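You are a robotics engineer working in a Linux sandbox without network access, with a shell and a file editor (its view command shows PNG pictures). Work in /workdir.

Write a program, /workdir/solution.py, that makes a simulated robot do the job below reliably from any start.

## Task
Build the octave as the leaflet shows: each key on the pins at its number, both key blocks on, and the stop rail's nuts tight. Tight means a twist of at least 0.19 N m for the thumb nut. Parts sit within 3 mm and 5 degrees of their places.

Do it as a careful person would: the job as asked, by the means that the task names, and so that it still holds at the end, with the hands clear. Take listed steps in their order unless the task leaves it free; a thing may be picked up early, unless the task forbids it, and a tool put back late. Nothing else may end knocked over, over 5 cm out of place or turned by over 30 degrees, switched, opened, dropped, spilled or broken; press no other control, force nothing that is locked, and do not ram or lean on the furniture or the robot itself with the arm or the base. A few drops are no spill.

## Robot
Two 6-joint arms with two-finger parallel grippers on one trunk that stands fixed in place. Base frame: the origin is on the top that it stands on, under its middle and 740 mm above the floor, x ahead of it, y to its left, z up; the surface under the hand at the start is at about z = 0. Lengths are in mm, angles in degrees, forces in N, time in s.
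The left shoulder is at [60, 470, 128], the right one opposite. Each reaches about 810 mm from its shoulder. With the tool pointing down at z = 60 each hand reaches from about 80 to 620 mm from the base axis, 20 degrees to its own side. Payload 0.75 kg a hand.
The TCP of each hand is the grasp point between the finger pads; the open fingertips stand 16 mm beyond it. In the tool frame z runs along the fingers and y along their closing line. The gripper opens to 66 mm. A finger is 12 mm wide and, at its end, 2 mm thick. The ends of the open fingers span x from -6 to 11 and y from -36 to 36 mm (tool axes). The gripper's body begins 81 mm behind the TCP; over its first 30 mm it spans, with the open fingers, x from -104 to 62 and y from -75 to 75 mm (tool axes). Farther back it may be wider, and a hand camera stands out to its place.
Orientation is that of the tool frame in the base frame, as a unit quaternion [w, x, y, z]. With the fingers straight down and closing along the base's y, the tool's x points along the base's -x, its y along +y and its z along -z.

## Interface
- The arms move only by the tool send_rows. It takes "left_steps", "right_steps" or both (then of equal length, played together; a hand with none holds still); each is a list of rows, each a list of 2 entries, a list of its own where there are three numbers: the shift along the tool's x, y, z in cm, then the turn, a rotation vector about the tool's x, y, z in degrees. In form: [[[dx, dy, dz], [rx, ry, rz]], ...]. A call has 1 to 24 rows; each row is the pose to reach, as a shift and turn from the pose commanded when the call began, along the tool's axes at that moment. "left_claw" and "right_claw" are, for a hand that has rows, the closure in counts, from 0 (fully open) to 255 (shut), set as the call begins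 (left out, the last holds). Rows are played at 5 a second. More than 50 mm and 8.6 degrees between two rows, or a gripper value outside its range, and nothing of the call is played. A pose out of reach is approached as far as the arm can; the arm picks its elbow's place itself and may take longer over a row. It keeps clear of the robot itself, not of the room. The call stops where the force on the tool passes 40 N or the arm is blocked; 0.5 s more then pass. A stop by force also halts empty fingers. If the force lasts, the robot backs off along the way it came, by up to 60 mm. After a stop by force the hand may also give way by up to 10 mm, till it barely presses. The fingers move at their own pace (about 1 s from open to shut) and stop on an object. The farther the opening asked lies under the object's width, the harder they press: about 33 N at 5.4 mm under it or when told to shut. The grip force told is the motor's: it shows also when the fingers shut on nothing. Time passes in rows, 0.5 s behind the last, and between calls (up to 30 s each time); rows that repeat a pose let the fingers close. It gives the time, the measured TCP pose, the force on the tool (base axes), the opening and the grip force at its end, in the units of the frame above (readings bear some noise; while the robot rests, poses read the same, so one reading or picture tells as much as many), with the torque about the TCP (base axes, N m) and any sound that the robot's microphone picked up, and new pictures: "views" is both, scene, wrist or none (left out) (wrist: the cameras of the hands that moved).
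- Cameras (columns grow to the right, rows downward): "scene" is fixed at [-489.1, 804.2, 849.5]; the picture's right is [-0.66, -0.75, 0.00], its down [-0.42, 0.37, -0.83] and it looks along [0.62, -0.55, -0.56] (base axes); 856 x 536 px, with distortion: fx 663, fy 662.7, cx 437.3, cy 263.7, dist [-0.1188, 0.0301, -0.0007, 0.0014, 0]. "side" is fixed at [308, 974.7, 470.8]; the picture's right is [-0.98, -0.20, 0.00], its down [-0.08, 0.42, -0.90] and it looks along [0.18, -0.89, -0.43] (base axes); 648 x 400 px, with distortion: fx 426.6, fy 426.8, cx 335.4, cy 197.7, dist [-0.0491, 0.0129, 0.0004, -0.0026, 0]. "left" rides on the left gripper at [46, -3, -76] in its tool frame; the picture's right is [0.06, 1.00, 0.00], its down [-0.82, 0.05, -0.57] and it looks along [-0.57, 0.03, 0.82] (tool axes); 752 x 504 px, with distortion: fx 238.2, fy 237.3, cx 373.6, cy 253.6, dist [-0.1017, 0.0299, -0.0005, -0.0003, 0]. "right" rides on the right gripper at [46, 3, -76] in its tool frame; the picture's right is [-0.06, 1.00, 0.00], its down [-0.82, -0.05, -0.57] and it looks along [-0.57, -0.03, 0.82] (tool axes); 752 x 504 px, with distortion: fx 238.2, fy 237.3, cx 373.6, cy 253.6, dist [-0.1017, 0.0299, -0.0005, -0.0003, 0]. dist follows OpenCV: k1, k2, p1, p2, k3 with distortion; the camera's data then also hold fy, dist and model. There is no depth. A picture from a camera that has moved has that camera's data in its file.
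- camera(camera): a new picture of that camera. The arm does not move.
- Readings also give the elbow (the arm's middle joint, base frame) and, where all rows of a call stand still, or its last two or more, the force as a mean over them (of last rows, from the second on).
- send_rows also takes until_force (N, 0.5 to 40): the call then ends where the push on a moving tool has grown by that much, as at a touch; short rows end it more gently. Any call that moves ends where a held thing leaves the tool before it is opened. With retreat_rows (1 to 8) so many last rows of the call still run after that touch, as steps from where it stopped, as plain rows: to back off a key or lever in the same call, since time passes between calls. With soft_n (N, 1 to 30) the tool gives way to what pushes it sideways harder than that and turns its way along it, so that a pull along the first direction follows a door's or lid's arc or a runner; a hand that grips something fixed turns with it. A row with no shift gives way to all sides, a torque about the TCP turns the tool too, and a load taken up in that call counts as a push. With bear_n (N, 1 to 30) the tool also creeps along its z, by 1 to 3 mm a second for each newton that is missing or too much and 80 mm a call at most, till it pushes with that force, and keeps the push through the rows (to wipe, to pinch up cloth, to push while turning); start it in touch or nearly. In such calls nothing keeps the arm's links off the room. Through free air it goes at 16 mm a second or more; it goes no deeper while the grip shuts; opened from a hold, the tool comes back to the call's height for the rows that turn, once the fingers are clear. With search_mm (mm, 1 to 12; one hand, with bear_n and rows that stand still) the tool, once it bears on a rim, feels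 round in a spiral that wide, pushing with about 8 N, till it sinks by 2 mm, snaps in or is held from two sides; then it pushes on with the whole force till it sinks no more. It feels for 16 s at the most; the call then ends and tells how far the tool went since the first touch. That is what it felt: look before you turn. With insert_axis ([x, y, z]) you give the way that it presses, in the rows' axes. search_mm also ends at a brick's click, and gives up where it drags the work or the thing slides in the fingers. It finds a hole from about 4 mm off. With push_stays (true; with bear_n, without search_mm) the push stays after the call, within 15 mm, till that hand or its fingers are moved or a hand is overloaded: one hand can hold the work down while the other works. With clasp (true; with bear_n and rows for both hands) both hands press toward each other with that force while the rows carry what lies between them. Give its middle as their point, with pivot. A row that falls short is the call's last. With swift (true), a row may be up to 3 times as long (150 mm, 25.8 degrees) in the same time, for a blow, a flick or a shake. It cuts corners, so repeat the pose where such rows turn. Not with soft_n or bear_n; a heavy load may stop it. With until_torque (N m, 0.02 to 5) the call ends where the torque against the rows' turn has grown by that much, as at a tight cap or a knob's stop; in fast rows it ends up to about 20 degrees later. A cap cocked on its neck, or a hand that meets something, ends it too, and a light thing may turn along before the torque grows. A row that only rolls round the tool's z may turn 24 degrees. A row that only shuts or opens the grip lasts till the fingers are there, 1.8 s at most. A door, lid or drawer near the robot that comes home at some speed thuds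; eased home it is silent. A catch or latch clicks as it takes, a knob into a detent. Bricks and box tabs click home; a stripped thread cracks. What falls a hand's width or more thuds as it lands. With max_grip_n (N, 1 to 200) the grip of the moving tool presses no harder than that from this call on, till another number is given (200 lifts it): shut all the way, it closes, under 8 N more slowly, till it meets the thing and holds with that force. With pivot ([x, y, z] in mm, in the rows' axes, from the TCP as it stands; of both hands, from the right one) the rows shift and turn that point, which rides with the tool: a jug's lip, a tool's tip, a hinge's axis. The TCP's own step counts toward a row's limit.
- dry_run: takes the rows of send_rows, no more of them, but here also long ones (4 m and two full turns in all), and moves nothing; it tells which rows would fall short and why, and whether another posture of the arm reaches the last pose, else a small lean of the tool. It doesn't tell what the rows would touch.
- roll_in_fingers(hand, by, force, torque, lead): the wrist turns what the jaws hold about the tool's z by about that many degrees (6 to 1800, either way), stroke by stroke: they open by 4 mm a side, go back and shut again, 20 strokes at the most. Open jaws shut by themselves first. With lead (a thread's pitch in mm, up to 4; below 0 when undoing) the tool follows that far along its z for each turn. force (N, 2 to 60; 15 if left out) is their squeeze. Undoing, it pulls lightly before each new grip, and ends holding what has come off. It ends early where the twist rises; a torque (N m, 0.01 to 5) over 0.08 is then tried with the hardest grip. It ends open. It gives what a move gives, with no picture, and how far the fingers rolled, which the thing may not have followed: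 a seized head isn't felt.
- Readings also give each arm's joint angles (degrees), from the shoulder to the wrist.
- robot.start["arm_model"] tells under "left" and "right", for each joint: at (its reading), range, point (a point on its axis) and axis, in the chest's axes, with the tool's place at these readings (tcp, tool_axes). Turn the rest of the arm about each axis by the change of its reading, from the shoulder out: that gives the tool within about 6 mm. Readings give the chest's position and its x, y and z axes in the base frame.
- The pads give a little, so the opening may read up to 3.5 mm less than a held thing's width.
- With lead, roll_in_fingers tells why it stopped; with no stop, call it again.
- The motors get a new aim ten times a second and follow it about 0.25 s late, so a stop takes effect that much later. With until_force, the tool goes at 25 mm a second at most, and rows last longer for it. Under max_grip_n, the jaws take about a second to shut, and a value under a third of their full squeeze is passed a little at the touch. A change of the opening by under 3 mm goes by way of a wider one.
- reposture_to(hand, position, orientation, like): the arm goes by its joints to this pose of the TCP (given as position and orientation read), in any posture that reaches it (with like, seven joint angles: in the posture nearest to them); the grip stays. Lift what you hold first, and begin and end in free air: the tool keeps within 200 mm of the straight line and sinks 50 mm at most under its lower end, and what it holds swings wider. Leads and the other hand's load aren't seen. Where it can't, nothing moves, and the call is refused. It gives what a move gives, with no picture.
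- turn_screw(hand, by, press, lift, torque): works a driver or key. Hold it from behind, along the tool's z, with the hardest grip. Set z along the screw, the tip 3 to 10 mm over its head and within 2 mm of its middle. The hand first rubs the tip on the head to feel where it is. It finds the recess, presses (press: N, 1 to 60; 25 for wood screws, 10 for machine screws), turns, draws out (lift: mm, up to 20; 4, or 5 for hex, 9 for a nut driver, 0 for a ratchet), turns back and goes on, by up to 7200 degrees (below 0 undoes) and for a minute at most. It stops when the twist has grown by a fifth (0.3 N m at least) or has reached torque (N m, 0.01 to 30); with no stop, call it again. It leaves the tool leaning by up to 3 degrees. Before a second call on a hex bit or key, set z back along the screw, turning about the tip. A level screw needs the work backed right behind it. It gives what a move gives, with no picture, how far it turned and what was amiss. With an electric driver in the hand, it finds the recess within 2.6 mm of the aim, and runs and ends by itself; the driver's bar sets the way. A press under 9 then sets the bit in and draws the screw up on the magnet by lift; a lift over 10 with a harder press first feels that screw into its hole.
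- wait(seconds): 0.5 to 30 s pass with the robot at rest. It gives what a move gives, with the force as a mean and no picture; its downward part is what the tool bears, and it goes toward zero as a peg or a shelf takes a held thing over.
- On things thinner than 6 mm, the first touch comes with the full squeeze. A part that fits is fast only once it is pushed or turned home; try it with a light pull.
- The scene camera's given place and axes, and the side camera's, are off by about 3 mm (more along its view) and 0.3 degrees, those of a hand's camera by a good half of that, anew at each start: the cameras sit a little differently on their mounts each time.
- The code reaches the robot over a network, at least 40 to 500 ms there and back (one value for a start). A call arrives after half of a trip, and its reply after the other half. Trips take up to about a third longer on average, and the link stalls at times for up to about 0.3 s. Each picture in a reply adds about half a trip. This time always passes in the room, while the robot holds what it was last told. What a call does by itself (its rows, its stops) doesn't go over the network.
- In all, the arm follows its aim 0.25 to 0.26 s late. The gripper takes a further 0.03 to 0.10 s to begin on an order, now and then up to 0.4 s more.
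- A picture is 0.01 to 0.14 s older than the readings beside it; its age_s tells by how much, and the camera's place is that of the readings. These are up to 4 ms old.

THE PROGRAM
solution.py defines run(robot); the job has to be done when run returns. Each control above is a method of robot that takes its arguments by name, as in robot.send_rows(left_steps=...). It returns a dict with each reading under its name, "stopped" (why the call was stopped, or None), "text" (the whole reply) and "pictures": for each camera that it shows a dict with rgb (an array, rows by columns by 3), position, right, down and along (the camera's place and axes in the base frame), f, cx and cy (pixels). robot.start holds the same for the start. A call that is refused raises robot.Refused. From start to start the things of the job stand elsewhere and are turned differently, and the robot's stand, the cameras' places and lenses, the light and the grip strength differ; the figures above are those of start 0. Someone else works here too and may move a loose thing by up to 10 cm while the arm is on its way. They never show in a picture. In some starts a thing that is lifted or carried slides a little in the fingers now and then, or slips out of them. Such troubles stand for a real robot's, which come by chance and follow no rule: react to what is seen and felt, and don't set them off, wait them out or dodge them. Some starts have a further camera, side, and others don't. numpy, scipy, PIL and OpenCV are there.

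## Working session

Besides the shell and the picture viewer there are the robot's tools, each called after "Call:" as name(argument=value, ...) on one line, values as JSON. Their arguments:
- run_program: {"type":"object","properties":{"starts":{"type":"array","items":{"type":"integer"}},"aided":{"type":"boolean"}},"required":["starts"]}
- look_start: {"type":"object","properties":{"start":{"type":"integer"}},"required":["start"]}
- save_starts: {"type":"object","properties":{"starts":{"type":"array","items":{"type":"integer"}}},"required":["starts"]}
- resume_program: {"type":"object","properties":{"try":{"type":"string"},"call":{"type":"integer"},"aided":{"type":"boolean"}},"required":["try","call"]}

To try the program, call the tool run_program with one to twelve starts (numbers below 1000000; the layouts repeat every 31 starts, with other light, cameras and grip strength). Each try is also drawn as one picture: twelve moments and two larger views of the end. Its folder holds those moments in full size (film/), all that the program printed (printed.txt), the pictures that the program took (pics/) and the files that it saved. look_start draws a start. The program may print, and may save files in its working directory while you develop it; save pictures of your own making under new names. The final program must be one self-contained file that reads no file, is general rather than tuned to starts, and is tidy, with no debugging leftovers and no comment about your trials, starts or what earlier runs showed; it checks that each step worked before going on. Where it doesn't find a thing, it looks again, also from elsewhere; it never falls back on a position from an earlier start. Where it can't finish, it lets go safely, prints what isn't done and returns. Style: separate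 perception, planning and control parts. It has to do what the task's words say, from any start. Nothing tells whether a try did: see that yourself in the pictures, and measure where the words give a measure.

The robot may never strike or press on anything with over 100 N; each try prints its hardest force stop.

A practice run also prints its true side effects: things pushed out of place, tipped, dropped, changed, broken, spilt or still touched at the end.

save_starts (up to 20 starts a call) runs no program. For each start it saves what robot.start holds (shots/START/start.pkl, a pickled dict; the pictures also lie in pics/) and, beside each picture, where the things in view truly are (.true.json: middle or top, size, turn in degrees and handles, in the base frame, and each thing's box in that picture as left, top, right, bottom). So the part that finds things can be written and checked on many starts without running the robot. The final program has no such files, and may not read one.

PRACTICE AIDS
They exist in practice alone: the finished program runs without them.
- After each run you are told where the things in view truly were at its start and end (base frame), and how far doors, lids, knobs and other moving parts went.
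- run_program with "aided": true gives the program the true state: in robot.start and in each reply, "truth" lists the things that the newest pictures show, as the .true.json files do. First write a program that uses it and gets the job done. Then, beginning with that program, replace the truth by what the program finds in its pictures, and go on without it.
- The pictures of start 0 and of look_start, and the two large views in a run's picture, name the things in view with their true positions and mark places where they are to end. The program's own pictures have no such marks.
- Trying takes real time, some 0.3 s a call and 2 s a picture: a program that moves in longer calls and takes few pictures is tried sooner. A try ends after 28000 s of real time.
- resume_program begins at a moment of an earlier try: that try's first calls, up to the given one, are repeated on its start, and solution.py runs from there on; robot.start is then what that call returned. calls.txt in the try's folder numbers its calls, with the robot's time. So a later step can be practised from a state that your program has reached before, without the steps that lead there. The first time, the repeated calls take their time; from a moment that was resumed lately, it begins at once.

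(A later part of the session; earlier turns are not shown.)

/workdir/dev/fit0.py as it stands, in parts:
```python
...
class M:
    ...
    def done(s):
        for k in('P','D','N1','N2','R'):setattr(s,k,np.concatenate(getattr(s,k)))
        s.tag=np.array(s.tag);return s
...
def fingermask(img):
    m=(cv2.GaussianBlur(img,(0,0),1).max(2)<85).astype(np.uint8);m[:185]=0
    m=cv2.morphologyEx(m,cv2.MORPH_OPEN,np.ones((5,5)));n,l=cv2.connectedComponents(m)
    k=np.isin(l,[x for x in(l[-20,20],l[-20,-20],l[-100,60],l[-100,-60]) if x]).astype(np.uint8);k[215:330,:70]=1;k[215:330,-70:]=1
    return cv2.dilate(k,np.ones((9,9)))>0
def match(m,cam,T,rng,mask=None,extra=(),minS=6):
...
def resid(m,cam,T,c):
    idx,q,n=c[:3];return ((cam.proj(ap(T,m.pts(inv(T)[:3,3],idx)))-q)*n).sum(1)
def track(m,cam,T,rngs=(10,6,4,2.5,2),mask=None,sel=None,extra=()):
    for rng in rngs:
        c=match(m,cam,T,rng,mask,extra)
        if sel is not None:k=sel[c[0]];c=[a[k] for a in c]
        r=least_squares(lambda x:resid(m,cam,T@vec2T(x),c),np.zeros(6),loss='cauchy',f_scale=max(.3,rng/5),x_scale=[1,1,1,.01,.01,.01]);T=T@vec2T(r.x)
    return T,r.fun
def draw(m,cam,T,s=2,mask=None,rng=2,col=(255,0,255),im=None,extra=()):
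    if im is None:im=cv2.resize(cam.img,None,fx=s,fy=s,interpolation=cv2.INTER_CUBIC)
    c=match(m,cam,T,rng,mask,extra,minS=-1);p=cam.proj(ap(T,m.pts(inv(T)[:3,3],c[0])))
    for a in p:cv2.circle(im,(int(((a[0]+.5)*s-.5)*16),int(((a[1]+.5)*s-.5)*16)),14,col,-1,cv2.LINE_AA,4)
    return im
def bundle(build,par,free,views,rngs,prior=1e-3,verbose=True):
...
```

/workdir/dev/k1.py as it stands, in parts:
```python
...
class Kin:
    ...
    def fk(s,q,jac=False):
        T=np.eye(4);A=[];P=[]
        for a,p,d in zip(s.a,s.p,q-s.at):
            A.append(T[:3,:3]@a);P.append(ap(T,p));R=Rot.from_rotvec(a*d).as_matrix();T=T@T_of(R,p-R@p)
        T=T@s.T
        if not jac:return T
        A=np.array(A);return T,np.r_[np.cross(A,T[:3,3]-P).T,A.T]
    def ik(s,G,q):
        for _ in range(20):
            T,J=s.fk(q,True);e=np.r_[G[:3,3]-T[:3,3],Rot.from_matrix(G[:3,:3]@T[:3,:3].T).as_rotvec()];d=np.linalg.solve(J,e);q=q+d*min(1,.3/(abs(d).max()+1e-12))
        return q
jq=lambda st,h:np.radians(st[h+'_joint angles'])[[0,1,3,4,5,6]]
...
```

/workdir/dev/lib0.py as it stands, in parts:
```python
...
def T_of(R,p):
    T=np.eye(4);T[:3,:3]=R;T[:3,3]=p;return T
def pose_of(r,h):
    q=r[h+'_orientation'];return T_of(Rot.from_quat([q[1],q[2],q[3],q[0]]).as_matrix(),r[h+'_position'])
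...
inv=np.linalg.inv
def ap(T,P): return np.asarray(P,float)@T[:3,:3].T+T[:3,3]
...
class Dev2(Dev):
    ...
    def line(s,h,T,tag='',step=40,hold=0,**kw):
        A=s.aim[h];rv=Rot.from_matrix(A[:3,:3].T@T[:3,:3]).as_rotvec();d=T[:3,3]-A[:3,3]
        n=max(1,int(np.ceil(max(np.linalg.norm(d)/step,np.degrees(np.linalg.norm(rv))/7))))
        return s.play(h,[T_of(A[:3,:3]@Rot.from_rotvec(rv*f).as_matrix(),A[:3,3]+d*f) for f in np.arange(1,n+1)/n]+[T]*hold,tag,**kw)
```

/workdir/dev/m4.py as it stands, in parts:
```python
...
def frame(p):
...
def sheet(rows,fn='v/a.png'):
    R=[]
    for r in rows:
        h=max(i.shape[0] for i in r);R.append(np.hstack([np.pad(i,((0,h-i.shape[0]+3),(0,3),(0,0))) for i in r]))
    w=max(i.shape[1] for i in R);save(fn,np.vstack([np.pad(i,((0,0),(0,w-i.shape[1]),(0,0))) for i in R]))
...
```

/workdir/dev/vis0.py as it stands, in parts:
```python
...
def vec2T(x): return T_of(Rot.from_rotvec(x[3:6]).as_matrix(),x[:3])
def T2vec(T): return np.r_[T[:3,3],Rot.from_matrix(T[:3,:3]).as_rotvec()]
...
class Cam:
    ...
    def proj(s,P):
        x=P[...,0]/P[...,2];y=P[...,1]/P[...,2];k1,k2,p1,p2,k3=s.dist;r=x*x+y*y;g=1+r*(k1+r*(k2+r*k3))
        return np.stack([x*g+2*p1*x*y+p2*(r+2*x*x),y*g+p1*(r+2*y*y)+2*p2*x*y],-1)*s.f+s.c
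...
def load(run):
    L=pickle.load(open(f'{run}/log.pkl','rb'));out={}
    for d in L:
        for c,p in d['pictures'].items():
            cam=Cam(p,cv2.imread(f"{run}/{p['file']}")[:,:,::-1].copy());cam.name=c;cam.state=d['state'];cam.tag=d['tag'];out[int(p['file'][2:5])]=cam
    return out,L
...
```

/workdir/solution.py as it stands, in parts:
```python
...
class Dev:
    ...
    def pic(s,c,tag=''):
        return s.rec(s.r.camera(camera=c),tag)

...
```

```bash
cd /workdir; cat > dev/k2.py <<'E'
from k1 import *
C,L=load('runs/005_start0');h='right';K=Kin(L[0]['arm_model'][h]);m=frame(p);m.P[:,2]+=4;m.solids=[(N,o+N[:,2]*4) for N,o in m.solids]
F=T_of(np.eye(3),[377,-60,0]);E=T_of(Rot.from_rotvec(np.radians([-.9,-1.4,3.8])).as_matrix(),[379,-63,0]);X=None
for d in L[1:]:
    if d['tag'] in('','claw'):continue
    T=pose_of(d,h);s=''
    if d['pictures']:
        c=C[int(d['pictures'][h]['file'][2:5])]
        if X is None:X=inv(T)@c.T;print(X)
        T[:3,:3]=(c.T@inv(X))[:3,:3]
        Tc,r=track(m,c,inv(c.T)@E,(10,6,3,2),fingermask(c.img));E=c.T@Tc;Tt=F@inv(Tc)@inv(X)
        qt=K.ik(Tt,jq(d,h));s=f"true-read {np.degrees(qt-K.ik(T,jq(d,h)))} {np.median(abs(r)):.2f}"
    q=K.ik(T,jq(d,h));qc=K.ik(d['aim'][h],q)
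    print(f"{d['tag']:6s}",'lag',np.degrees(qc-q),T[:3,3]-d['aim'][h][:3,3],s)
E
python3 dev/k2.py
```

```text
repo   lag [ 0.43  0.05 -0.76 -0.16 -0.07  0.44] [-2.8 -2.6 -3.7] 
[[ -0.06  -0.82  -0.57  45.39]
 [  1.    -0.05  -0.03   2.22]
 [ -0.    -0.57   0.82 -76.26]
 [  0.     0.     0.     1.  ]]
go     lag [-0.12  0.32 -1.9  -0.04  0.69 -0.24] [-4.2 -4.  -7.4] true-read [-0.74 -0.15  0.17  1.93 -0.17  3.04] 0.15
sweep  lag [-0.16  0.13 -1.58  0.05  0.63 -0.31] [-3.6 -3.  -7.3] true-read [-0.61  0.07 -0.13  1.88 -0.07  3.15] 0.14
sweep  lag [-0.18 -0.08 -1.2   0.33  0.4  -0.18] [-2.4  -2.79 -6.98] true-read [-0.66  0.06 -0.11  1.9  -0.09  3.09] 0.13
sweep  lag [ 0.01 -0.04 -1.24  0.23  0.44  0.04] [-1.39 -3.56 -6.86] true-read [-0.62  0.08 -0.13  1.89 -0.07  3.13] 0.12
sweep  lag [-0.03 -0.11 -1.24  0.19  0.51  0.22] [-1.65 -3.12 -7.45] true-read [-0.65  0.08 -0.15  1.91 -0.06  3.13] 0.13
sweep  lag [ 0.06 -0.1  -1.1   0.14  0.34  0.08] [-1.1  -3.46 -6.64] true-read [-0.65  0.12 -0.18  1.86 -0.04  3.15] 0.15
sweep  lag [ 0.16 -0.17 -1.05  0.11  0.37  0.24] [-0.34 -3.69 -7.03] true-read [-0.63  0.06 -0.08  1.87 -0.12  3.15] 0.13
sweep  lag [ 0.11 -0.09 -1.3   0.11  0.52 -0.05] [-0.95 -3.91 -7.62] true-read [-0.62  0.07 -0.1   1.89 -0.11  3.14] 0.13
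sweep  lag [-0.07 -0.6  -0.69 -0.19 -0.05 -0.28] [-2.84 -1.99 -8.93] true-read [-0.63  0.08 -0.12  1.92 -0.14  3.13] 0.13
sweep  lag [-0.22 -1.   -0.28  0.09 -0.34 -0.18] [ -2.7   -1.16 -10.24] true-read [-0.63  0.12 -0.19  1.89 -0.05  3.12] 0.13
sweep  lag [-0.17 -1.4  -0.06 -0.03 -0.12 -0.31] [ -1.75   0.18 -12.55] true-read [-0.64  0.1  -0.17  1.91 -0.07  3.13] 0.14
sweep  lag [-0.16 -1.79 -0.12 -0.19 -0.16 -0.41] [ -2.39   0.04 -16.36] true-read [-0.67  0.09 -0.15  1.92 -0.08  3.09] 0.14
sweep  lag [-0.06 -2.14 -0.1  -0.35 -0.03 -0.1 ] [ -1.9    0.21 -19.38] true-read [-0.67  0.08 -0.14  1.91 -0.1   3.08] 0.14
sweep  lag [-0.26 -2.56  0.25  0.02 -0.44 -0.33] [ -2.2   0.6 -21. ] true-read [-0.68  0.04 -0.05  1.92 -0.13  3.06] 0.15
sweep  lag [-0.22 -2.46  0.04 -0.04 -0.34 -0.53] [ -2.38   0.1  -21.32] true-read [-0.66  0.1  -0.14  1.94 -0.08  3.08] 0.15
sweep  lag [-0.2  -2.56  0.12 -0.16 -0.36 -0.26] [ -2.34   0.52 -21.74] true-read [-0.65  0.06 -0.12  1.89 -0.08  3.11] 0.14
sweep  lag [-0.14 -2.64  0.23 -0.16 -0.35 -0.24] [ -1.58   0.65 -21.87] true-read [-0.64  0.07 -0.12  1.93 -0.02  3.16] 0.14
sweep  lag [-0.14 -2.47  0.05 -0.18 -0.23 -0.15] [ -1.81   0.49 -21.3 ] true-read [-0.62  0.07 -0.13  1.88 -0.08  3.13] 0.15
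sweep  lag [-0.14 -2.5   0.12 -0.3  -0.3  -0.31] [ -2.12   0.85 -21.33] true-read [-0.62  0.04 -0.08  1.89 -0.11  3.14] 0.16
sweep  lag [-0.27 -2.51  0.12 -0.01 -0.34 -0.19] [ -2.2    0.91 -21.26] true-read [-0.66  0.02 -0.05  1.88 -0.12  3.13] 0.15
sweep  lag [-0.07 -2.02 -0.41  0.13  0.12 -0.  ] [ -0.92  -0.95 -19.73] true-read [-0.67  0.07 -0.13  1.91 -0.08  3.08] 0.13
sweep  lag [ 0.15 -1.61 -0.81  0.16  0.44  0.27] [  0.29  -2.71 -18.2 ] true-read [-0.64  0.1  -0.2   1.88 -0.02  3.14] 0.16
sweep  lag [ 0.15 -1.24 -0.75  0.23  0.05  0.08] [ -0.08  -3.75 -14.77] true-read [-0.64  0.07 -0.14  1.89 -0.03  3.14] 0.15
sweep  lag [ 0.04 -0.84 -0.97  0.33  0.22  0.06] [ -0.74  -3.58 -12.34] true-read [-0.67  0.04 -0.06  1.9  -0.11  3.09] 0.15
sweep  lag [ 0.13 -0.45 -0.56  0.34 -0.11 -0.09] [ 0.32 -3.6  -6.82] true-read [-0.66  0.07 -0.13  1.91 -0.07  3.08] 0.14
sweep  lag [ 0.17 -0.33 -0.78  0.16  0.11  0.13] [-0.  -3.6 -7. ] true-read [-0.64  0.04 -0.1   1.87 -0.12  3.11] 0.13
sweep  lag [ 0.1  -0.09 -1.    0.31  0.38  0.04] [-0.1  -3.49 -5.98] true-read [-0.65  0.05 -0.07  1.89 -0.14  3.1 ] 0.13
sweep  lag [ 0.15 -0.18 -1.2   0.25  0.65  0.23] [ 0.11 -3.56 -7.76] true-read [-0.65  0.03 -0.05  1.92 -0.15  3.1 ] 0.14
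sweep  lag [ 0.13 -0.07 -1.27  0.2   0.59 -0.06] [-0.45 -3.82 -7.25] true-read [-0.63  0.03 -0.06  1.9  -0.11  3.15] 0.12
wait   lag [ 0.15 -0.11 -1.15  0.09  0.51  0.03] [-0.45 -3.52 -7.05] 
wait   lag [ 0.12 -0.16 -1.01  0.09  0.42  0.01] [-0.55 -3.12 -6.75] 
wait   lag [ 0.05 -0.3  -0.74  0.09  0.28 -0.05] [-0.65 -2.22 -6.55] 
dither lag [-0.04 -1.36 -0.2   0.08  0.05 -0.04] [ -0.5  -0.6 -12.9] true-read [-0.65  0.08 -0.15  1.88 -0.05  3.1 ] 0.15
dither lag [-0.   -1.4  -0.57  0.09 -0.14 -0.15] [ -1.5  -2.7 -15.2] true-read [-0.66  0.1  -0.15  1.89 -0.08  3.08] 0.13
down   lag [ 0.01 -1.27  0.14  0.11 -0.4  -0.17] [ -0.1  -1.1 -10.4] true-read [-0.65  0.03 -0.04  1.92 -0.14  3.07] 0.15
down   lag [-0.   -1.1   0.15  0.09 -0.41 -0.08] [-0.3 -1.  -8.8] true-read [-0.66  0.04 -0.09  1.9  -0.1   3.08] 0.15
down   lag [ 0.   -0.93  0.24  0.09 -0.44 -0.09] [-0.1 -0.8 -6.9] true-read [-0.66  0.02 -0.05  1.9  -0.12  3.09] 0.15
down   lag [-0.02 -0.68 -0.02  0.1  -0.42 -0.2 ] [-0.8 -1.6 -6.1] true-read [-0.64  0.07 -0.13  1.89 -0.06  3.11] 0.15
down   lag [-0.04 -0.48  0.31  0.1  -0.53 -0.12] [-0.3 -0.5 -2.6] true-read [-0.66  0.1  -0.19  1.89 -0.04  3.11] 0.15
down   lag [-0.03 -0.3   0.34  0.1  -0.57 -0.09] [-0.2 -0.5 -0.9] true-read [-0.65  0.12 -0.14  1.88 -0.08  3.13] 0.15
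up     lag [-0.05 -0.56 -0.66  0.13  0.18 -0.21] [-1.5 -2.2 -8.3] true-read [-0.67  0.13 -0.22  1.89 -0.    3.11] 0.13
up     lag [-0.03 -0.81 -0.81  0.16  0.2  -0.29] [ -1.7  -2.9 -11.3] true-read [-0.66  0.07 -0.11  1.91 -0.08  3.1 ] 0.14
up     lag [-0.05 -1.01 -0.99  0.2   0.2  -0.41] [ -2.1  -3.5 -13.9] true-read [-0.66  0.08 -0.08  1.92 -0.11  3.1 ] 0.14
up     lag [-0.07 -1.24 -0.84  0.21  0.14 -0.43] [ -1.9  -3.  -15.2] true-read [-0.66  0.03 -0.03  1.88 -0.12  3.1 ] 0.14
up     lag [-0.03 -1.39 -0.75  0.26  0.08 -0.38] [ -1.3  -3.  -16. ] true-read [-0.63  0.08 -0.11  1.92 -0.06  3.12] 0.13
up     lag [-0.07 -1.55 -0.78  0.27  0.11 -0.42] [ -1.5  -2.7 -17.5] true-read [-0.68  0.07 -0.07  1.92 -0.12  3.07] 0.14
```

```bash
cd /workdir; R=runs/005_start0; ls $R/im* | tail -11 | tr '\n' ' '; python3 - <<'E'
import sys;sys.path.insert(0,'dev')
from m4 import *
C,L=load('runs/005_start0');ids=sorted(C)[-11:]
def g(i,x0=0,x1=752,y0=0,y1=504,s=1.25):
    im=(255*(C[i].img[y0:y1,x0:x1]/255.)**.55).astype(np.uint8);im=cv2.resize(im,None,fx=s,fy=s,interpolation=cv2.INTER_CUBIC)
    for x in range(0,752,50):
        if x0<=x<x1:j=int((x-x0+.5)*s);im[::4,j]=(0,255,255);cv2.putText(im,str(x),(j+2,12),0,.4,(255,0,255),1)
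    for y in range(0,504,50):
        if y0<=y<y1:j=int((y-y0+.5)*s);im[j,::4]=(0,255,255);cv2.putText(im,str(y),(2,j-2),0,.4,(255,0,255),1)
    return im
sheet([[g(ids[0],0,752,150,504),g(ids[2],0,752,150,504)],[g(ids[4],0,752,150,504),g(ids[6],0,752,150,504)]])
E
```

```text
runs/005_start0/im047_right.png runs/005_start0/im048_right.png runs/005_start0/im049_right.png runs/005_start0/im050_right.png runs/005_start0/im051_right.png runs/005_start0/im052_right.png runs/005_start0/im053_right.png runs/005_start0/im054_left.png runs/005_start0/im055_left.png runs/005_start0/im056_left.png runs/005_start0/im057_left.png 
```

View /workdir/v/a.png

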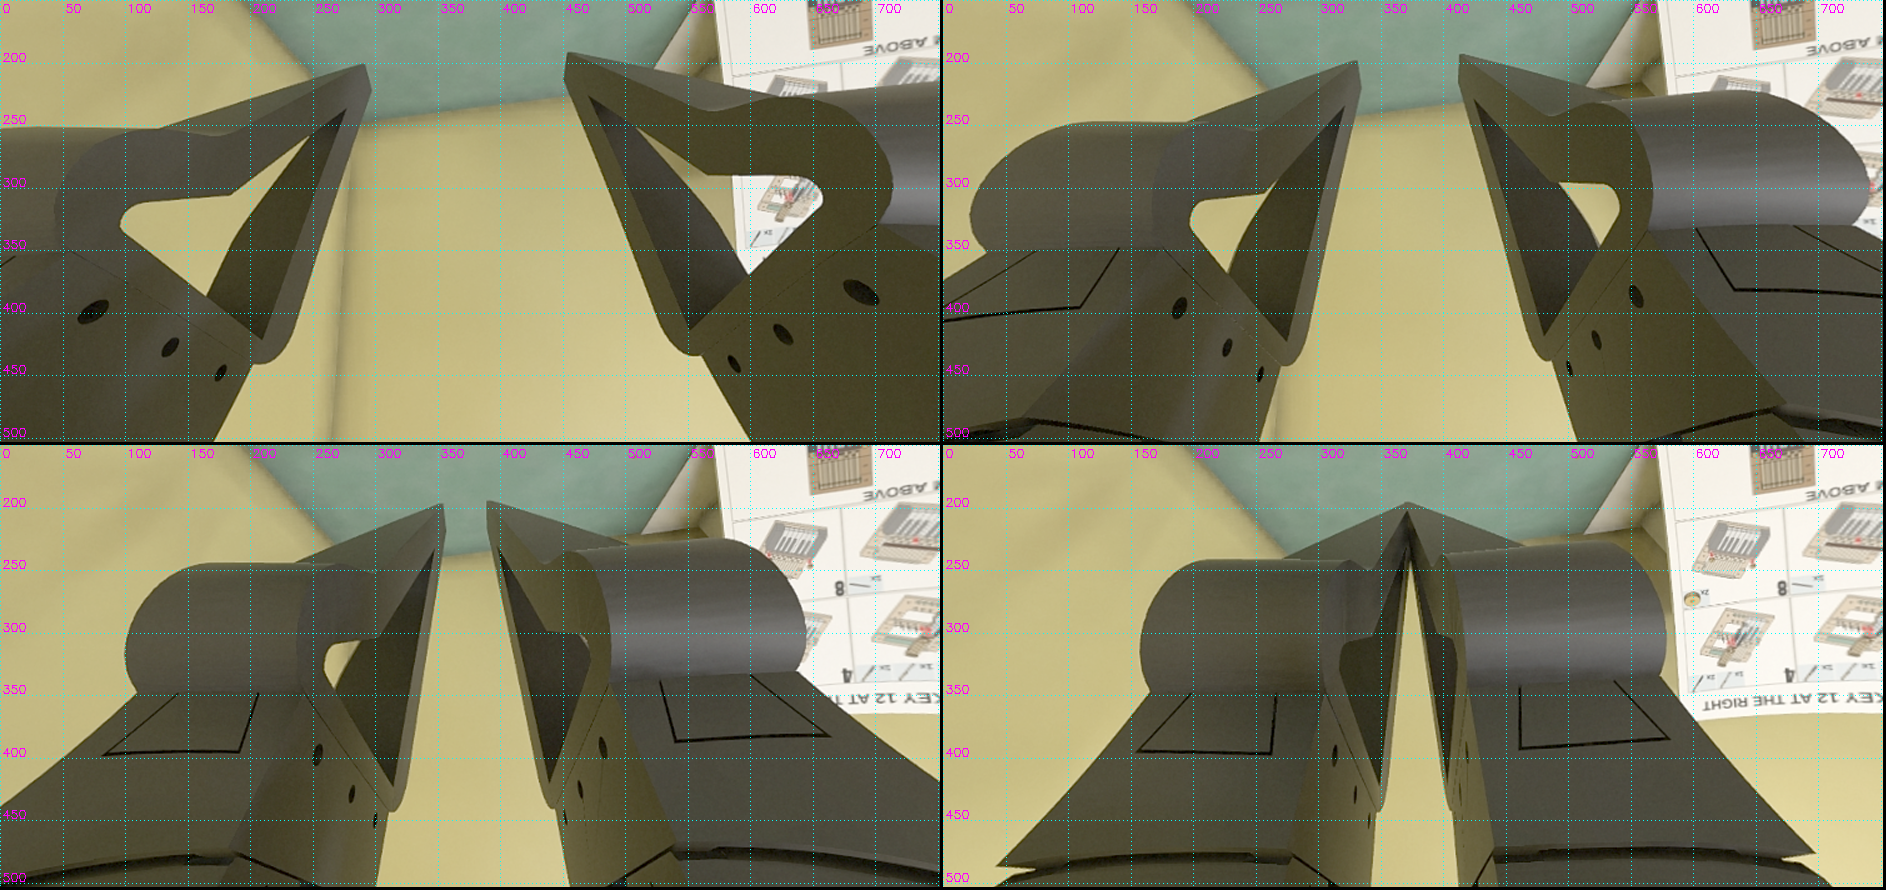

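```bash
cd /workdir; cat > dev/m8.py <<'E'
from k1 import *
C,L=load('runs/005_start0');ids=sorted(C)[-11:]
def mount(h):
    s=1 if h=='left' else -1
    R=np.array([[.06*s,1,0],[-.82,.05*s,-.57],[-.57,.03*s,.82]]).T;u,_,vt=np.linalg.svd(R);return T_of(u@vt,[46,-3*s,-76])
X=np.mean([inv(pose_of(C[i].state,'right'))@C[i].T for i in C if C[i].name=='right'],0);print(X.round(4))
print(np.mean([inv(pose_of(C[i].state,'left'))@C[i].T for i in C if C[i].name=='left'],0).round(4))
c=C[ids[0]]
for n,obs in dict(tipnear={66:(454,191),33:(414,193),14:(390,194),0:(373,195)},tipfar={66:(450,213),33:(412,214),14:(389,216)},ktop={33:(660,222),14:(570,224),0:(520,228)},kright={33:(741,298),14:(645,300),0:(579,302)},neck={14:(637,332),0:(574,335)},rnd={66:(555,434),33:(484,438),14:(441,440),0:(406,441)},bot={66:(599,503),33:(508,503),14:(455,503),0:(413,503)},knee={66:(566,238),33:(487,242),14:(433,244)}).items():
    r=least_squares(lambda p:np.concatenate([c.proj(ap(inv(X),p+[0,w/2,0]))-uv for w,uv in obs.items()]),np.array([10,10,-30.]));print(n,r.x,abs(r.fun).max().round(1))
fp=dict(xa=11,xb=-6,ya=0,yb=0,yo=2,bx=-14,by=2,cx=20,cy=18)
def fing(p,w):
    g=type('o',(),p);m=M()
    for s in(1,-1):
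        f=lambda x,y,z:np.array([x,s*(y+w/2),z])
        m.line(f(g.xa,g.ya,16),f(g.xb,g.yb,16),[0,0,-1],[0,-s,0],6,'-',m=.15);m.line(f(g.xb,g.yb,16),f(g.bx,g.by,-45),[1,0,0],[0,-s,0],25,'-');m.line(f(g.xa,g.yo,16),f(g.cx,g.cy,-18),[0,0,-1],[0,s,0],20,'-')
    return m.done()
views=[dict(cam=C[i],T=inv(X),arg=w,fixed=True) for i,w in zip(ids,(66,49.4,32.9,22,14.2,7.8))]
if __name__=='__main__':
  fp.update(xa=6,xb=-5)
  q,sd=bundle(fing,fp,list(fp),views,(25,15,8,4,2),prior=.01);print({k:round(float(v),2) for k,v in q.items()},[np.median(abs(v['res'])).round(2) for v in views])
  sheet([[draw(fing(q,v['arg']),v['cam'],v['T'],1.25)[180:] for v in views[::4]]])
E
python3 dev/m8.py
```

```text
[[ -0.06  -0.82  -0.57  45.49]
 [  1.    -0.05  -0.03   2.27]
 [ -0.    -0.58   0.82 -76.15]
 [  0.     0.     0.     1.  ]]
[[  0.06  -0.82  -0.58  46.57]
 [  1.     0.05   0.04  -2.79]
 [ -0.    -0.58   0.82 -75.72]
 [  0.     0.     0.     1.  ]]
tipnear [ 9.77  0.06 16.09] 0.3
tipfar [ 0.26 -0.58 15.7 ] 0.6
ktop [ 32.45  17.22 -53.99] 6.1
kright [ 25.4   24.32 -59.18] 3.6
neck [ 23.38  22.55 -61.85] 0.4
rnd [-17.42   6.21 -59.72] 1.9
bot [-16.58   6.53 -69.87] 2.8
knee [ 20.95   5.24 -39.17] 2.5
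rng 25 n 612 med 1.129
rng 15 n 504 med 1.426
rng 8 n 420 med 1.45
rng 4 n 391 med 1.164
rng 2 n 266 med 0.558
{'xa': 28.55, 'xb': 2.71, 'ya': 1.67, 'yb': -1.03, 'yo': -72.93, 'bx': -17.86, 'by': 4.45, 'cx': 13.68, 'cy': 27.83} [np.float64(0.11), np.float64(0.39), np.float64(1.01), np.float64(0.57), np.float64(0.46), np.float64(0.78)]
```

```bash
cd /workdir; cat > dev/m9.py <<'E'
import io,contextlib
with contextlib.redirect_stdout(io.StringIO()):
    from m8 import *
fp=dict(xa=10,xb=0.3,ya=0,yb=-.3,yo=2,bx=-14,by=4.5,cx=19,cy=14)
best=None
for cy in (8,10,12,14,16):
  for by in (3,4.5):
    q,sd=bundle(fing,{**fp,'cy':cy,'by':by},list(fp),views,(5,4,3,2),prior=.1,verbose=False);s=sum((abs(v['res'])<.6).sum() for v in views)
    if best is None or s>best[0]:best=(s,q)
q=best[1];print(best[0],{k:round(float(v),2) for k,v in q.items()})
for i,w in zip(ids[-4:],(66,32.9,14.2)):views.append(dict(cam=C[i],T=inv(mount('left')),arg=w))
for v in views:v['fixed']=False
q,sd=bundle(fing,q,list(fp),views,(5,4,3,2),prior=.3,verbose=False);print({k:round(float(v),2) for k,v in q.items()},[float(np.median(abs(v['res'])).round(2)) for v in views])
for v in views:print(v['arg'],inv(v['T'])[:3,3])
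sheet([[draw(fing(q,v['arg']),v['cam'],v['T'],1.25)[180:] for v in views[:5:4]]])
for s in range(8):
    st=pickle.load(open(f'shots/{s}/start.pkl','rb'))
    for h in('left','right'):
        c=Cam(st['pictures'][h],st['pictures'][h]['rgb']);Xg=inv(pose_of(st,h))@c.T;m=fing(q,66);T=inv(Xg)
        for rng in(10,6,3,2):
            cc=match(m,c,T,rng);r=least_squares(lambda x:np.r_[resid(m,c,inv(Xg@vec2T(x)),cc),x[:3]*.3,x[3:]*300],np.zeros(6),loss='cauchy',f_scale=rng/4);T=inv(Xg@vec2T(r.x))
        print(s,h,'given',Xg[:3,3],'fit',inv(T)[:3,3],np.degrees(r.x[3:]),len(cc[0]),np.median(abs(r.fun)).round(2))
E
python3 dev/m9.py
```

```text
335 {'xa': 10.01, 'xb': 2.23, 'ya': -0.35, 'yb': -0.79, 'yo': 0.78, 'bx': -17.71, 'by': 4.4, 'cx': 17.01, 'cy': 14.83}
{'xa': 9.65, 'xb': 0.25, 'ya': 0.08, 'yb': 0.04, 'yo': 4.21, 'bx': -21.65, 'by': 6.21, 'cx': 17.01, 'cy': 17.19} [0.06, 0.05, 0.06, 0.06, 0.06, 0.06, 0.05, 0.08, 0.06]
66 [ 46.18   3.32 -75.74]
49.4 [ 46.6    3.4  -76.69]
32.9 [ 46.01   3.43 -75.92]
22 [ 46.24   3.51 -76.52]
14.2 [ 47.15   3.76 -79.3 ]
7.8 [ 45.63   3.77 -75.7 ]
66 [ 46.57  -3.28 -75.81]
32.9 [ 46.42  -3.38 -75.94]
14.2 [ 47.44  -3.6  -79.26]
0 left given [ 46.51  -2.84 -75.58] fit [ 46.48  -3.22 -76.02] [-0.03  0.03 -0.05] 97 0.1
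0 right given [ 45.57   2.25 -76.54] fit [ 46.09   3.19 -75.92] [-0.11 -0.11  0.06] 94 0.08
1 left given [ 46.56  -2.58 -75.85] fit [ 48.69  -3.55 -75.65] [-0.08  0.09  0.03] 102 0.07
1 right given [ 46.36   3.64 -76.25] fit [ 50.18   2.32 -77.24] [-0.19 -0.13  0.04] 100 0.08
2 left given [ 46.35  -2.98 -75.66] fit [ 47.88  -3.14 -75.19] [-0.11  0.07  0.12] 100 0.09
2 right given [ 45.01   3.44 -76.47] fit [ 48.74   2.64 -76.76] [ 0.06 -0.09  0.08] 99 0.09
3 left given [ 46.5   -3.14 -75.38] fit [ 48.97  -2.68 -76.47] [-0.03  0.09  0.08] 96 0.11
3 right given [ 46.71   3.69 -76.44] fit [ 46.1    0.69 -74.94] [ 0.04 -0.15  0.12] 102 0.07
4 left given [ 46.35  -3.03 -75.77] fit [ 47.86  -4.36 -75.29] [-0.46  0.14  0.01] 94 0.08
4 right given [ 46.66   1.62 -76.34] fit [ 48.53   3.69 -76.62] [-0.39  0.01 -0.09] 95 0.07
5 left given [ 46.7   -2.83 -75.48] fit [ 47.48  -1.53 -77.26] [-0.33  0.38  0.07] 97 0.07
5 right given [ 47.51   3.64 -76.15] fit [ 47.32   1.39 -74.75] [-0.34 -0.08  0.11] 99 0.08
6 left given [ 46.25  -2.63 -75.67] fit [ 48.73  -3.76 -75.68] [-0.12  0.16  0.06] 102 0.18
6 right given [ 46.41   1.62 -76.54] fit [ 49.98   3.79 -78.13] [-0.04 -0.03 -0.05] 102 0.08
7 left given [ 46.06  -2.82 -75.76] fit [ 46.77  -2.24 -73.2 ] [-0.32  0.11  0.18] 102 0.06
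7 right given [ 45.45   2.03 -76.34] fit [ 47.23   2.7  -75.17] [-0.23 -0.06  0.1 ] 102 0.08
```

View /workdir/v/a.png

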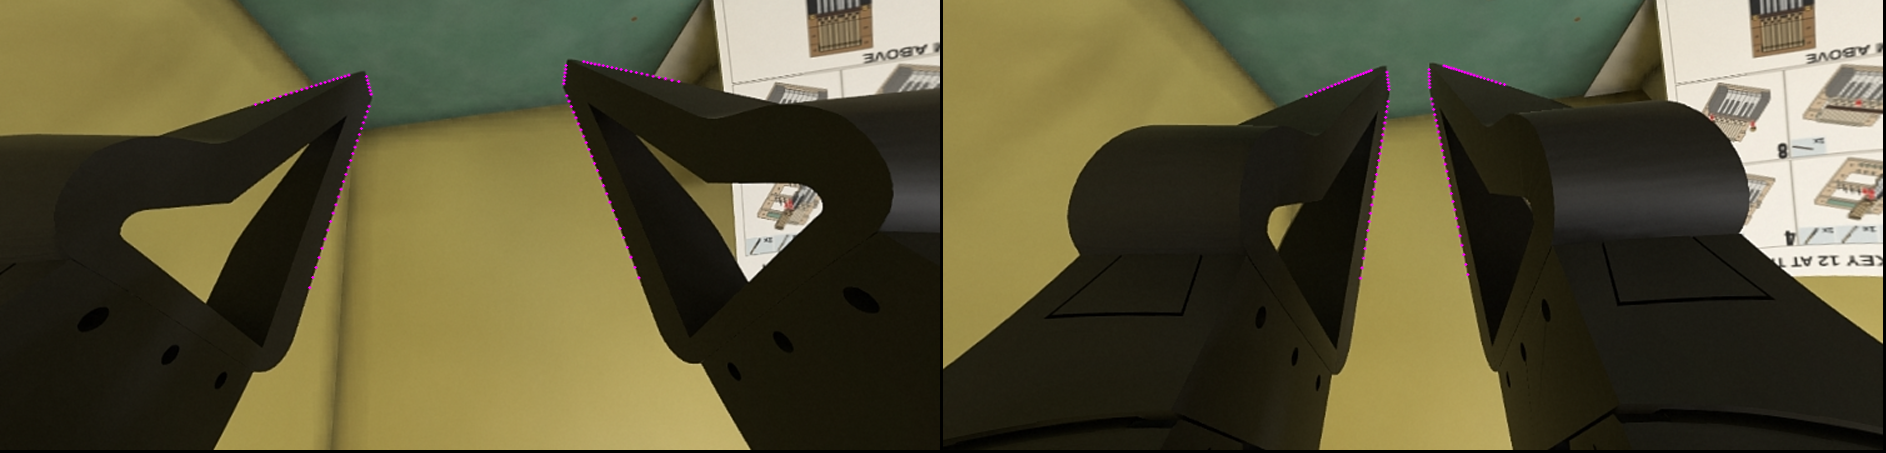

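```bash
cd /workdir; cat > dev/k3.py <<'E'
from k1 import *
m=frame(p);m.P[:,2]+=4;m.solids=[(N,o+N[:,2]*4) for N,o in m.solids]
def lever(K,q):
    T=np.eye(4);A=[];P=[]
    for a,pp,d in zip(K.a,K.p,q-K.at):
        A.append(T[:3,:3]@a);P.append(ap(T,pp));R=Rot.from_rotvec(a*d).as_matrix();T=T@T_of(R,pp-R@pp)
    T=T@K.T;w=T[:3,3]-200*T[:3,2];ms=[(1,(P[1]+P[2])/2,.8),(2,(P[2]+w)/2,.9),(5,w+100*T[:3,2],.8)]
    return np.array([sum(mm*9.8e-3*np.cross(c-P[j],[0,0,-1])@A[j] for l,c,mm in ms if l>=j) for j in range(6)])
for h in('left','right'):
    K=Kin(L[0]['arm_model'][h]);ids=[i for i in V if C[i].name==h and i!=47]
    Xg=np.mean([inv(pose_of(C[i].state,h))@C[i].T for i in C if C[i].name==h],0);u,_,vt=np.linalg.svd(Xg[:3,:3]);Xg[:3,:3]=u@vt
    obs=[]
    for i in ids:
        T,r=track(m,C[i],V[i],(2,2),fingermask(C[i].img));q=K.ik(C[i].T@inv(Xg),jq(C[i].state,h));obs.append((i,q,T,lever(K,q)))
    for flex in(0,1,2):
        def res(x,show=False):
            o=[]
            for i,q,T,g in obs:
                Fx=x[12:15] if i<41 else x[15:18];F=T_of(Rot.from_euler('z',Fx[2]).as_matrix(),[377+Fx[0],-60+Fx[1],0])
                E=inv(K.fk(q+x[:6]+(flex>0)*x[18:24]*g+(flex>1)*x[24:30]*np.tanh(g/.05))@Xg@vec2T(x[6:12]))@F@inv(T);e=T2vec(E);e[3:]=np.degrees(e[3:])
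                o.append(e)
            o=np.array(o)
            if show:return o
            return np.r_[(o/[.4,.4,.4,.1,.1,.1]).ravel(),x[:6]/.05,x[6:9]/2,x[9:12]/.005,x[12:14]/.5,x[14]/.005,x[15:18]*1e-3,x[18:24]/[.01,.01,.01,.03,.03,.03],x[24:]/.01]
        r=least_squares(res,np.zeros(30),x_scale='jac');x=r.x
        print(h,flex,'off',np.degrees(x[:6]),'mount',x[6:9],np.degrees(x[9:12]),'F',x[12:14],x[15:17],'flex',np.degrees(x[18:24]),np.degrees(x[24:]),'\n    rms',np.sqrt((res(x,True)**2).mean(0)))
E
python3 dev/k3.py
```

```text
left 0 off [ 1.37  0.51 -0.44 -3.86  0.01  1.72] mount [0.22 2.87 0.59] [ 0.02 -0.11 -0.1 ] F [-0.45  0.69] [0. 0.] flex [0. 0. 0. 0. 0. 0.] [0. 0. 0. 0. 0. 0.] 
    rms [0.28 0.35 0.24 0.02 0.04 0.04]
left 1 off [ 1.37  0.78 -0.24 -3.87 -0.01  1.67] mount [0.25 3.06 0.38] [ 0.01 -0.12 -0.11] F [-0.39  0.6 ] [-0. -0.] flex [ 0.   -0.03 -0.07 -0.06 -0.06  0.  ] [0. 0. 0. 0. 0. 0.] 
    rms [0.29 0.29 0.25 0.02 0.05 0.03]
left 2 off [ 1.36  0.77 -0.33 -3.86  0.    1.64] mount [0.23 3.12 0.37] [ 0.   -0.16 -0.14] F [-0.38  0.6 ] [-0.  0.] flex [-0.   -0.03 -0.04 -0.21  0.28  0.  ] [-0.    0.03 -0.01  0.06 -0.09  0.01] 
    rms [0.27 0.29 0.25 0.02 0.05 0.03]
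right 0 off [-0.53 -0.01  0.1   2.03 -0.29  2.54] mount [0.46 2.09 1.2 ] [-0.06 -0.06 -0.02] F [1.04 0.97] [-32.71  -3.04] flex [0. 0. 0. 0. 0. 0.] [0. 0. 0. 0. 0. 0.] 
    rms [0.2  0.33 0.18 0.06 0.04 0.03]
right 1 off [-0.53 -0.02  0.55  2.04 -0.29  2.54] mount [0.43 2.13 1.13] [-0.07 -0.07 -0.03] F [1.06 1.  ] [-32.62  -2.96] flex [-0.    0.   -0.13 -0.2   0.12 -0.  ] [0. 0. 0. 0. 0. 0.] 
    rms [0.21 0.31 0.19 0.04 0.03 0.03]
right 2 off [-0.53 -0.02  0.54  2.03 -0.28  2.54] mount [0.43 2.14 1.12] [-0.07 -0.06 -0.02] F [1.05 0.99] [-32.64  -2.95] flex [-0.    0.   -0.13 -0.11  0.47 -0.  ] [-0.   -0.    0.02 -0.02 -0.06 -0.  ] 
    rms [0.21 0.31 0.19 0.04 0.03 0.03]
```

```bash
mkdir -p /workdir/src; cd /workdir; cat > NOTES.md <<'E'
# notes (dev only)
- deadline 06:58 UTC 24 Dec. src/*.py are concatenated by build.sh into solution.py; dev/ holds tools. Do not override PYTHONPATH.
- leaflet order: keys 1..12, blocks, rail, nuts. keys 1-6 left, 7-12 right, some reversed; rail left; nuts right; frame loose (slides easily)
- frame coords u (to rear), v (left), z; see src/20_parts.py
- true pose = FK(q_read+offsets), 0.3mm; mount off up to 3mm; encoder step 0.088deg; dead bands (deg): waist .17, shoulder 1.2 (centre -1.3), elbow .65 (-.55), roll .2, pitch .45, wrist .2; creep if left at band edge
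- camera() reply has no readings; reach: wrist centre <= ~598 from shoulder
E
cat > src/10_geometry.py <<'E'
import numpy as np
import cv2
from scipy.optimize import least_squares, linear_sum_assignment
from scipy.spatial import ConvexHull
from scipy.spatial.transform import Rotation

# ----------------------------------------------------------------------------
# Geometry: poses are 4 x 4 matrices, lengths in mm
# ----------------------------------------------------------------------------

UP = np.array([0.0, 0.0, 1.0])
inv = np.linalg.inv
norm = np.linalg.norm


def pose(rotation, position):
    matrix = np.eye(4)
    matrix[:3, :3] = rotation
    matrix[:3, 3] = position
    return matrix


def shift(x=0.0, y=0.0, z=0.0):
    return pose(np.eye(3), (x, y, z))


def rotation_of(vector):
    return cv2.Rodrigues(np.asarray(vector, float))[0]


def rotation_vector(rotation):
    return Rotation.from_matrix(rotation[:3, :3]).as_rotvec()


def turn(axis, degrees):
    return pose(rotation_of(np.eye(3)["xyz".index(axis)] * np.radians(degrees)), 0)


def flat(x, y, yaw, z=0.0):
    """The pose of a thing that stands level."""
    return shift(x, y, z) @ turn("z", yaw)


def yaw_of(matrix):
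    return float(np.degrees(np.arctan2(matrix[1, 0], matrix[0, 0])))


def levelled(matrix, z=0.0):
    return flat(matrix[0, 3], matrix[1, 3], yaw_of(matrix), z)


def from_twist(twist):
    """A pose from a shift (mm) and a rotation vector (degrees)."""
    return pose(rotation_of(np.radians(twist[3:6])), twist[:3])


def to_twist(matrix):
    return np.r_[matrix[:3, 3], np.degrees(rotation_vector(matrix))]


def apply(matrix, points):
    return np.asarray(points, float) @ matrix[:3, :3].T + matrix[:3, 3]


def unit(vectors):
    vectors = np.asarray(vectors, float)
    return vectors / (norm(vectors, axis=-1, keepdims=True) + 1e-12)


def nearest_rotation(matrix):
    left, _, right = np.linalg.svd(matrix)
    return left @ right


def wrapped(degrees):
    return (degrees + 180.0) % 360.0 - 180.0


def box_corners(low, high):
    return np.array([(x, y, z) for x in (low[0], high[0]) for y in (low[1], high[1])
                     for z in (low[2], high[2])], float)


class Solid:
    """A convex body, kept as its corners and its bounding planes."""

    def __init__(self, corners, planes=None):
        self.corners = np.asarray(corners, float)
        if planes is None:
            planes = np.unique(ConvexHull(self.corners).equations.round(6), axis=0)
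        self.planes = planes

    def placed(self, matrix):
        return Solid(apply(matrix, self.corners), self.planes @ inv(matrix))

    def depth(self, points):
        """How far points lie inside; negative outside."""
        return -(points @ self.planes[:, :3].T + self.planes[:, 3]).max(-1)

    def hides(self, points, eye, grow):
        """Whether the body, grown by so many mm, lies between the points and the eye."""
        rate = (eye - points) @ self.planes[:, :3].T
        room = grow - points @ self.planes[:, :3].T - self.planes[:, 3]
        along = room / np.where(np.abs(rate) < 1e-9, 1e-9, rate)
        enter = np.where(rate < -1e-9, along, 0.0).max(1)
        leave = np.where(rate >= -1e-9, along, 1.0).min(1)
        return leave > np.maximum(enter, 0.004)


E
cat > src/20_parts.py <<'E'
# ----------------------------------------------------------------------------
# The parts. Frame axes: x from the key fronts to the back, y to the left, z up,
# origin under the frame's middle. Each part's axes are parallel to these when it is in place.
# ----------------------------------------------------------------------------

NATURALS = (1, 3, 5, 6, 8, 10, 12)
KEYS = tuple(range(1, 13))
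HEAD_PITCH = 23.6
KEY_BED = 31.0
BALANCE_PIN_TOP = 68.5
FRONT_PIN_TOP = 39.5
STICK_TOP = 24.2
BUTTON_TOP = 30.8
BOARD_TOP = 18.0
STUD_X, STUD_Y, STUD_TOP, COLLAR_TOP = -17.5, 104.5, 81.5, 60.0

LIGHTER = np.array([0.65, 0.65, 0.4])
DARKER = -LIGHTER
BLUER = np.array([0.0, 0.3, 1.0])
ANY_TONE = np.zeros(3)


def stick_pitch(number):
    return HEAD_PITCH * (3 / 5 if number <= 5 else 4 / 7)


def stick_y(number):
    if number <= 5:
        return 3.5 * HEAD_PITCH - (number - 0.5) * stick_pitch(number)
    return 0.5 * HEAD_PITCH - (number - 5.5) * stick_pitch(number)


def balance_pin_x(number):
    return 1.1 if number in NATURALS else 17.1


def front_pin(number):
    if number in NATURALS:
        return -154.0, (3 - NATURALS.index(number)) * HEAD_PITCH
    return -108.0, stick_y(number)


class Shape:
    """Sample points on the edges of a part, and the solids that make up its body.

    Each sample has the edge's direction, the normals of its own face and of the side beyond it,
    and the colour step expected from the side to the face. Samples with a radius stand for the
    outline of a rod; those marked as outline count only where the side is turned away.
    """

    FIELDS = ("point", "along", "face", "side", "tone", "radius", "outline", "weight")

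    def __init__(self):
        self.point, self.along, self.face, self.side, self.tone = (np.zeros((0, 3)) for _ in range(5))
        self.radius, self.outline, self.weight = (np.zeros(0) for _ in range(3))
        self.solids = []

    def add(self, points, along, face, side, tone, radius=0.0, outline=False, weight=1.0):
        for name, value in zip(self.FIELDS, (points, unit(along), face, side, tone, radius, outline, weight)):
            old = getattr(self, name)
            setattr(self, name, np.concatenate([old, np.broadcast_to(value, (len(points),) + old.shape[1:])]))

    def edge(self, start, end, face, side, tone, step=4.0, **more):
        start, end = np.array(start, float), np.array(end, float)
        count = max(2, round(norm(end - start) / step))
        places = (np.arange(count)[:, None] + 1.0) / (count + 1)
        self.add(start + places * (end - start), end - start, face, side, tone, **more)

    def rim(self, x0, x1, y0, y1, z, tone, sides="fblr", step=4.0, **more):
        """The front, back, left or right edges of a level rectangle."""
        edges = {"f": ((x0, y0, z), (x0, y1, z), (-1, 0, 0)), "b": ((x1, y0, z), (x1, y1, z), (1, 0, 0)),
                 "l": ((x0, y1, z), (x1, y1, z), (0, 1, 0)), "r": ((x0, y0, z), (x1, y0, z), (0, -1, 0))}
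        for name in sides:
            start, end, side = edges[name]
            self.edge(start, end, UP, side, tone, step, **more)

    def ring(self, x, y, z, radius, tone, count, foot=False, **more):
        """The edge of a disc's top or, with foot, of its bottom."""
        angle = np.arange(count) * 2 * np.pi / count
        out = np.c_[np.cos(angle), np.sin(angle), np.zeros(count)]
        face, side = (out, -UP) if foot else (UP, out)
        self.add((x, y, z) + radius * out, np.cross(UP, out), face, side, tone, **more)

    def disc(self, x, y, z0, z1, radius, tone, count):
        self.ring(x, y, z1, radius, tone, count, outline=True)
        self.ring(x, y, z0, radius, tone, count, foot=True)

    def rod(self, x, y, z0, z1, radius, step=4.0):
        for sign in (1, -1):
            self.edge((x, y, z0), (x, y, z1), 0.0, 0.0, ANY_TONE, step, radius=sign * radius)

    def box(self, low, high):
        self.solids.append(Solid(box_corners(low, high)))

    def include(self, other, matrix):
        rotation = matrix[:3, :3].T
        self.add(apply(matrix, other.point), other.along @ rotation, other.face @ rotation,
                 other.side @ rotation, other.tone, other.radius, other.outline, other.weight)
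        self.solids += other.body(matrix)

    def body(self, matrix):
        return [solid.placed(matrix) for solid in self.solids]


def frame_shape():
    shape = Shape()
    for x0, x1, z in ((-174, -86, BOARD_TOP), (-8, 28, 29), (116, 174, 26.9)):
        shape.box((x0, -126, 0), (x1, 126, z))
        shape.rim(x0, x1, -126, 126, z, LIGHTER, "lr", 5)
        shape.rim(x0, x1, -82, 82, z, LIGHTER, "fb", 6)
    for y0, y1 in ((-126, -82.1), (82.1, 126)):
        shape.box((-174, y0, 0), (174, y1, BOARD_TOP))
        for x0, x1 in ((-86, -8), (28, 116)):
            shape.rim(x0, x1, y0, y1, BOARD_TOP, LIGHTER, "lr", 5)
        for x, z, side in ((-174, BOARD_TOP, "f"), (-8, 29, "f"), (116, 26.9, "f"), (174, 26.9, "b")):
            shape.rim(x, x, y0, y1, z, LIGHTER, side, 4)
        shape.rim(28, 28, y0, y1, 29, LIGHTER, "b", 4, weight=0.3)
    shape.box((122.2, -86, 0), (152, 86, 30.8))
    shape.rim(122.2, 152, -86, 86, 30.8, DARKER, step=6, outline=True)
    for number in KEYS:
        x, y = balance_pin_x(number), stick_y(number)
        shape.disc(x, y, 29, KEY_BED, 5.0, DARKER, 8)
        shape.rod(x, y, 38, 60, 1.8, 8)
        radius, count = (9.35, 12) if number in NATURALS else (6.05, 8)
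        shape.disc(*front_pin(number), BOARD_TOP, 20.9, radius, DARKER, count)
    for sign in (1, -1):
        shape.rod(STUD_X, sign * STUD_Y, 64, 80, 2.5, 3)
        shape.box((STUD_X - 5, sign * STUD_Y - 5, COLLAR_TOP - 5), (STUD_X + 5, sign * STUD_Y + 5, COLLAR_TOP))
    return shape


def key_shape(number):
    """A key, with its origin under the stick's middle line."""
    shape = Shape()
    half = (stick_pitch(number) - 1.0) / 2
    natural = number in NATURALS
    shape.box((-176 if natural else -124.8, -half, 0), (154.2, half, STICK_TOP))
    shape.box((-8.9, -half, 0), (31, half, BUTTON_TOP))
    shape.box((131, -3.5, 24), (138, 3.5, 35.4))
    shape.rim(32, 154.2, -half, half, STICK_TOP, LIGHTER, "lr")
    shape.rim(32, 154.2, -half, half, STICK_TOP, LIGHTER, "b", 2)
    shape.rim(-27, -9, -half, half, STICK_TOP, LIGHTER, "lr", 3)
    shape.rim(-8.9, 31, -half, half, BUTTON_TOP, LIGHTER, "lr", 3)
    shape.rim(-8.9, 31, -half, half, BUTTON_TOP, LIGHTER, "fb", 2, weight=0.5)
    x = balance_pin_x(number)
    shape.rim(x - 4.75, x + 4.75, -2.2, 2.2, BUTTON_TOP, DARKER, "fb", 1, weight=1.5)
    shape.rim(x - 4.5, x + 4.5, -3.5, 3.5, BUTTON_TOP, DARKER, "lr", 2, weight=1.5)
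    shape.ring(134.3, 0, 35.6, 5.1, -BLUER, 10, outline=True, weight=0.5)
    if natural:
        middle, tail = front_pin(number)[1] - stick_y(number), half + 0.12
        left, right = middle + 11.4, middle - 11.4
        shape.box((-176, right, 0), (-127, left, 26.6))
        shape.box((-127, -tail, 0), (-29, tail, 26.6))
        shape.rim(-174, -127, right, left, 26.6, LIGHTER, "lr")
        shape.rim(-176, -127, right + 1, left - 1, 26.6, LIGHTER, "f", 2)
        shape.rim(-127, -29, -tail, tail, 26.6, LIGHTER, "lr")
        shape.rim(-127, -29, -tail, tail, 26.6, BLUER, "b", 2)
        for y0, y1 in ((right, -tail), (tail, left)):
            if y1 - y0 > 3:
                shape.rim(-176, -127, y0, y1, 26.6, LIGHTER, "b", 2)
    else:
        foot = box_corners((-124.8, -5.9, 24), (-27.5, 5.9, STICK_TOP))
        top = box_corners((-118.7, -4, 36.8), (-27.5, 4, 37))
        shape.solids.append(Solid(np.r_[foot, top]))
        shape.rim(-118.7, -27.5, -4.2, 4.2, 36.8, DARKER, outline=True, weight=0.3)
        shape.edge((-27.5, -half, STICK_TOP), (-27.5, half, STICK_TOP), (1, 0, 0), -UP, DARKER, 2)
        for sign in (1, -1):
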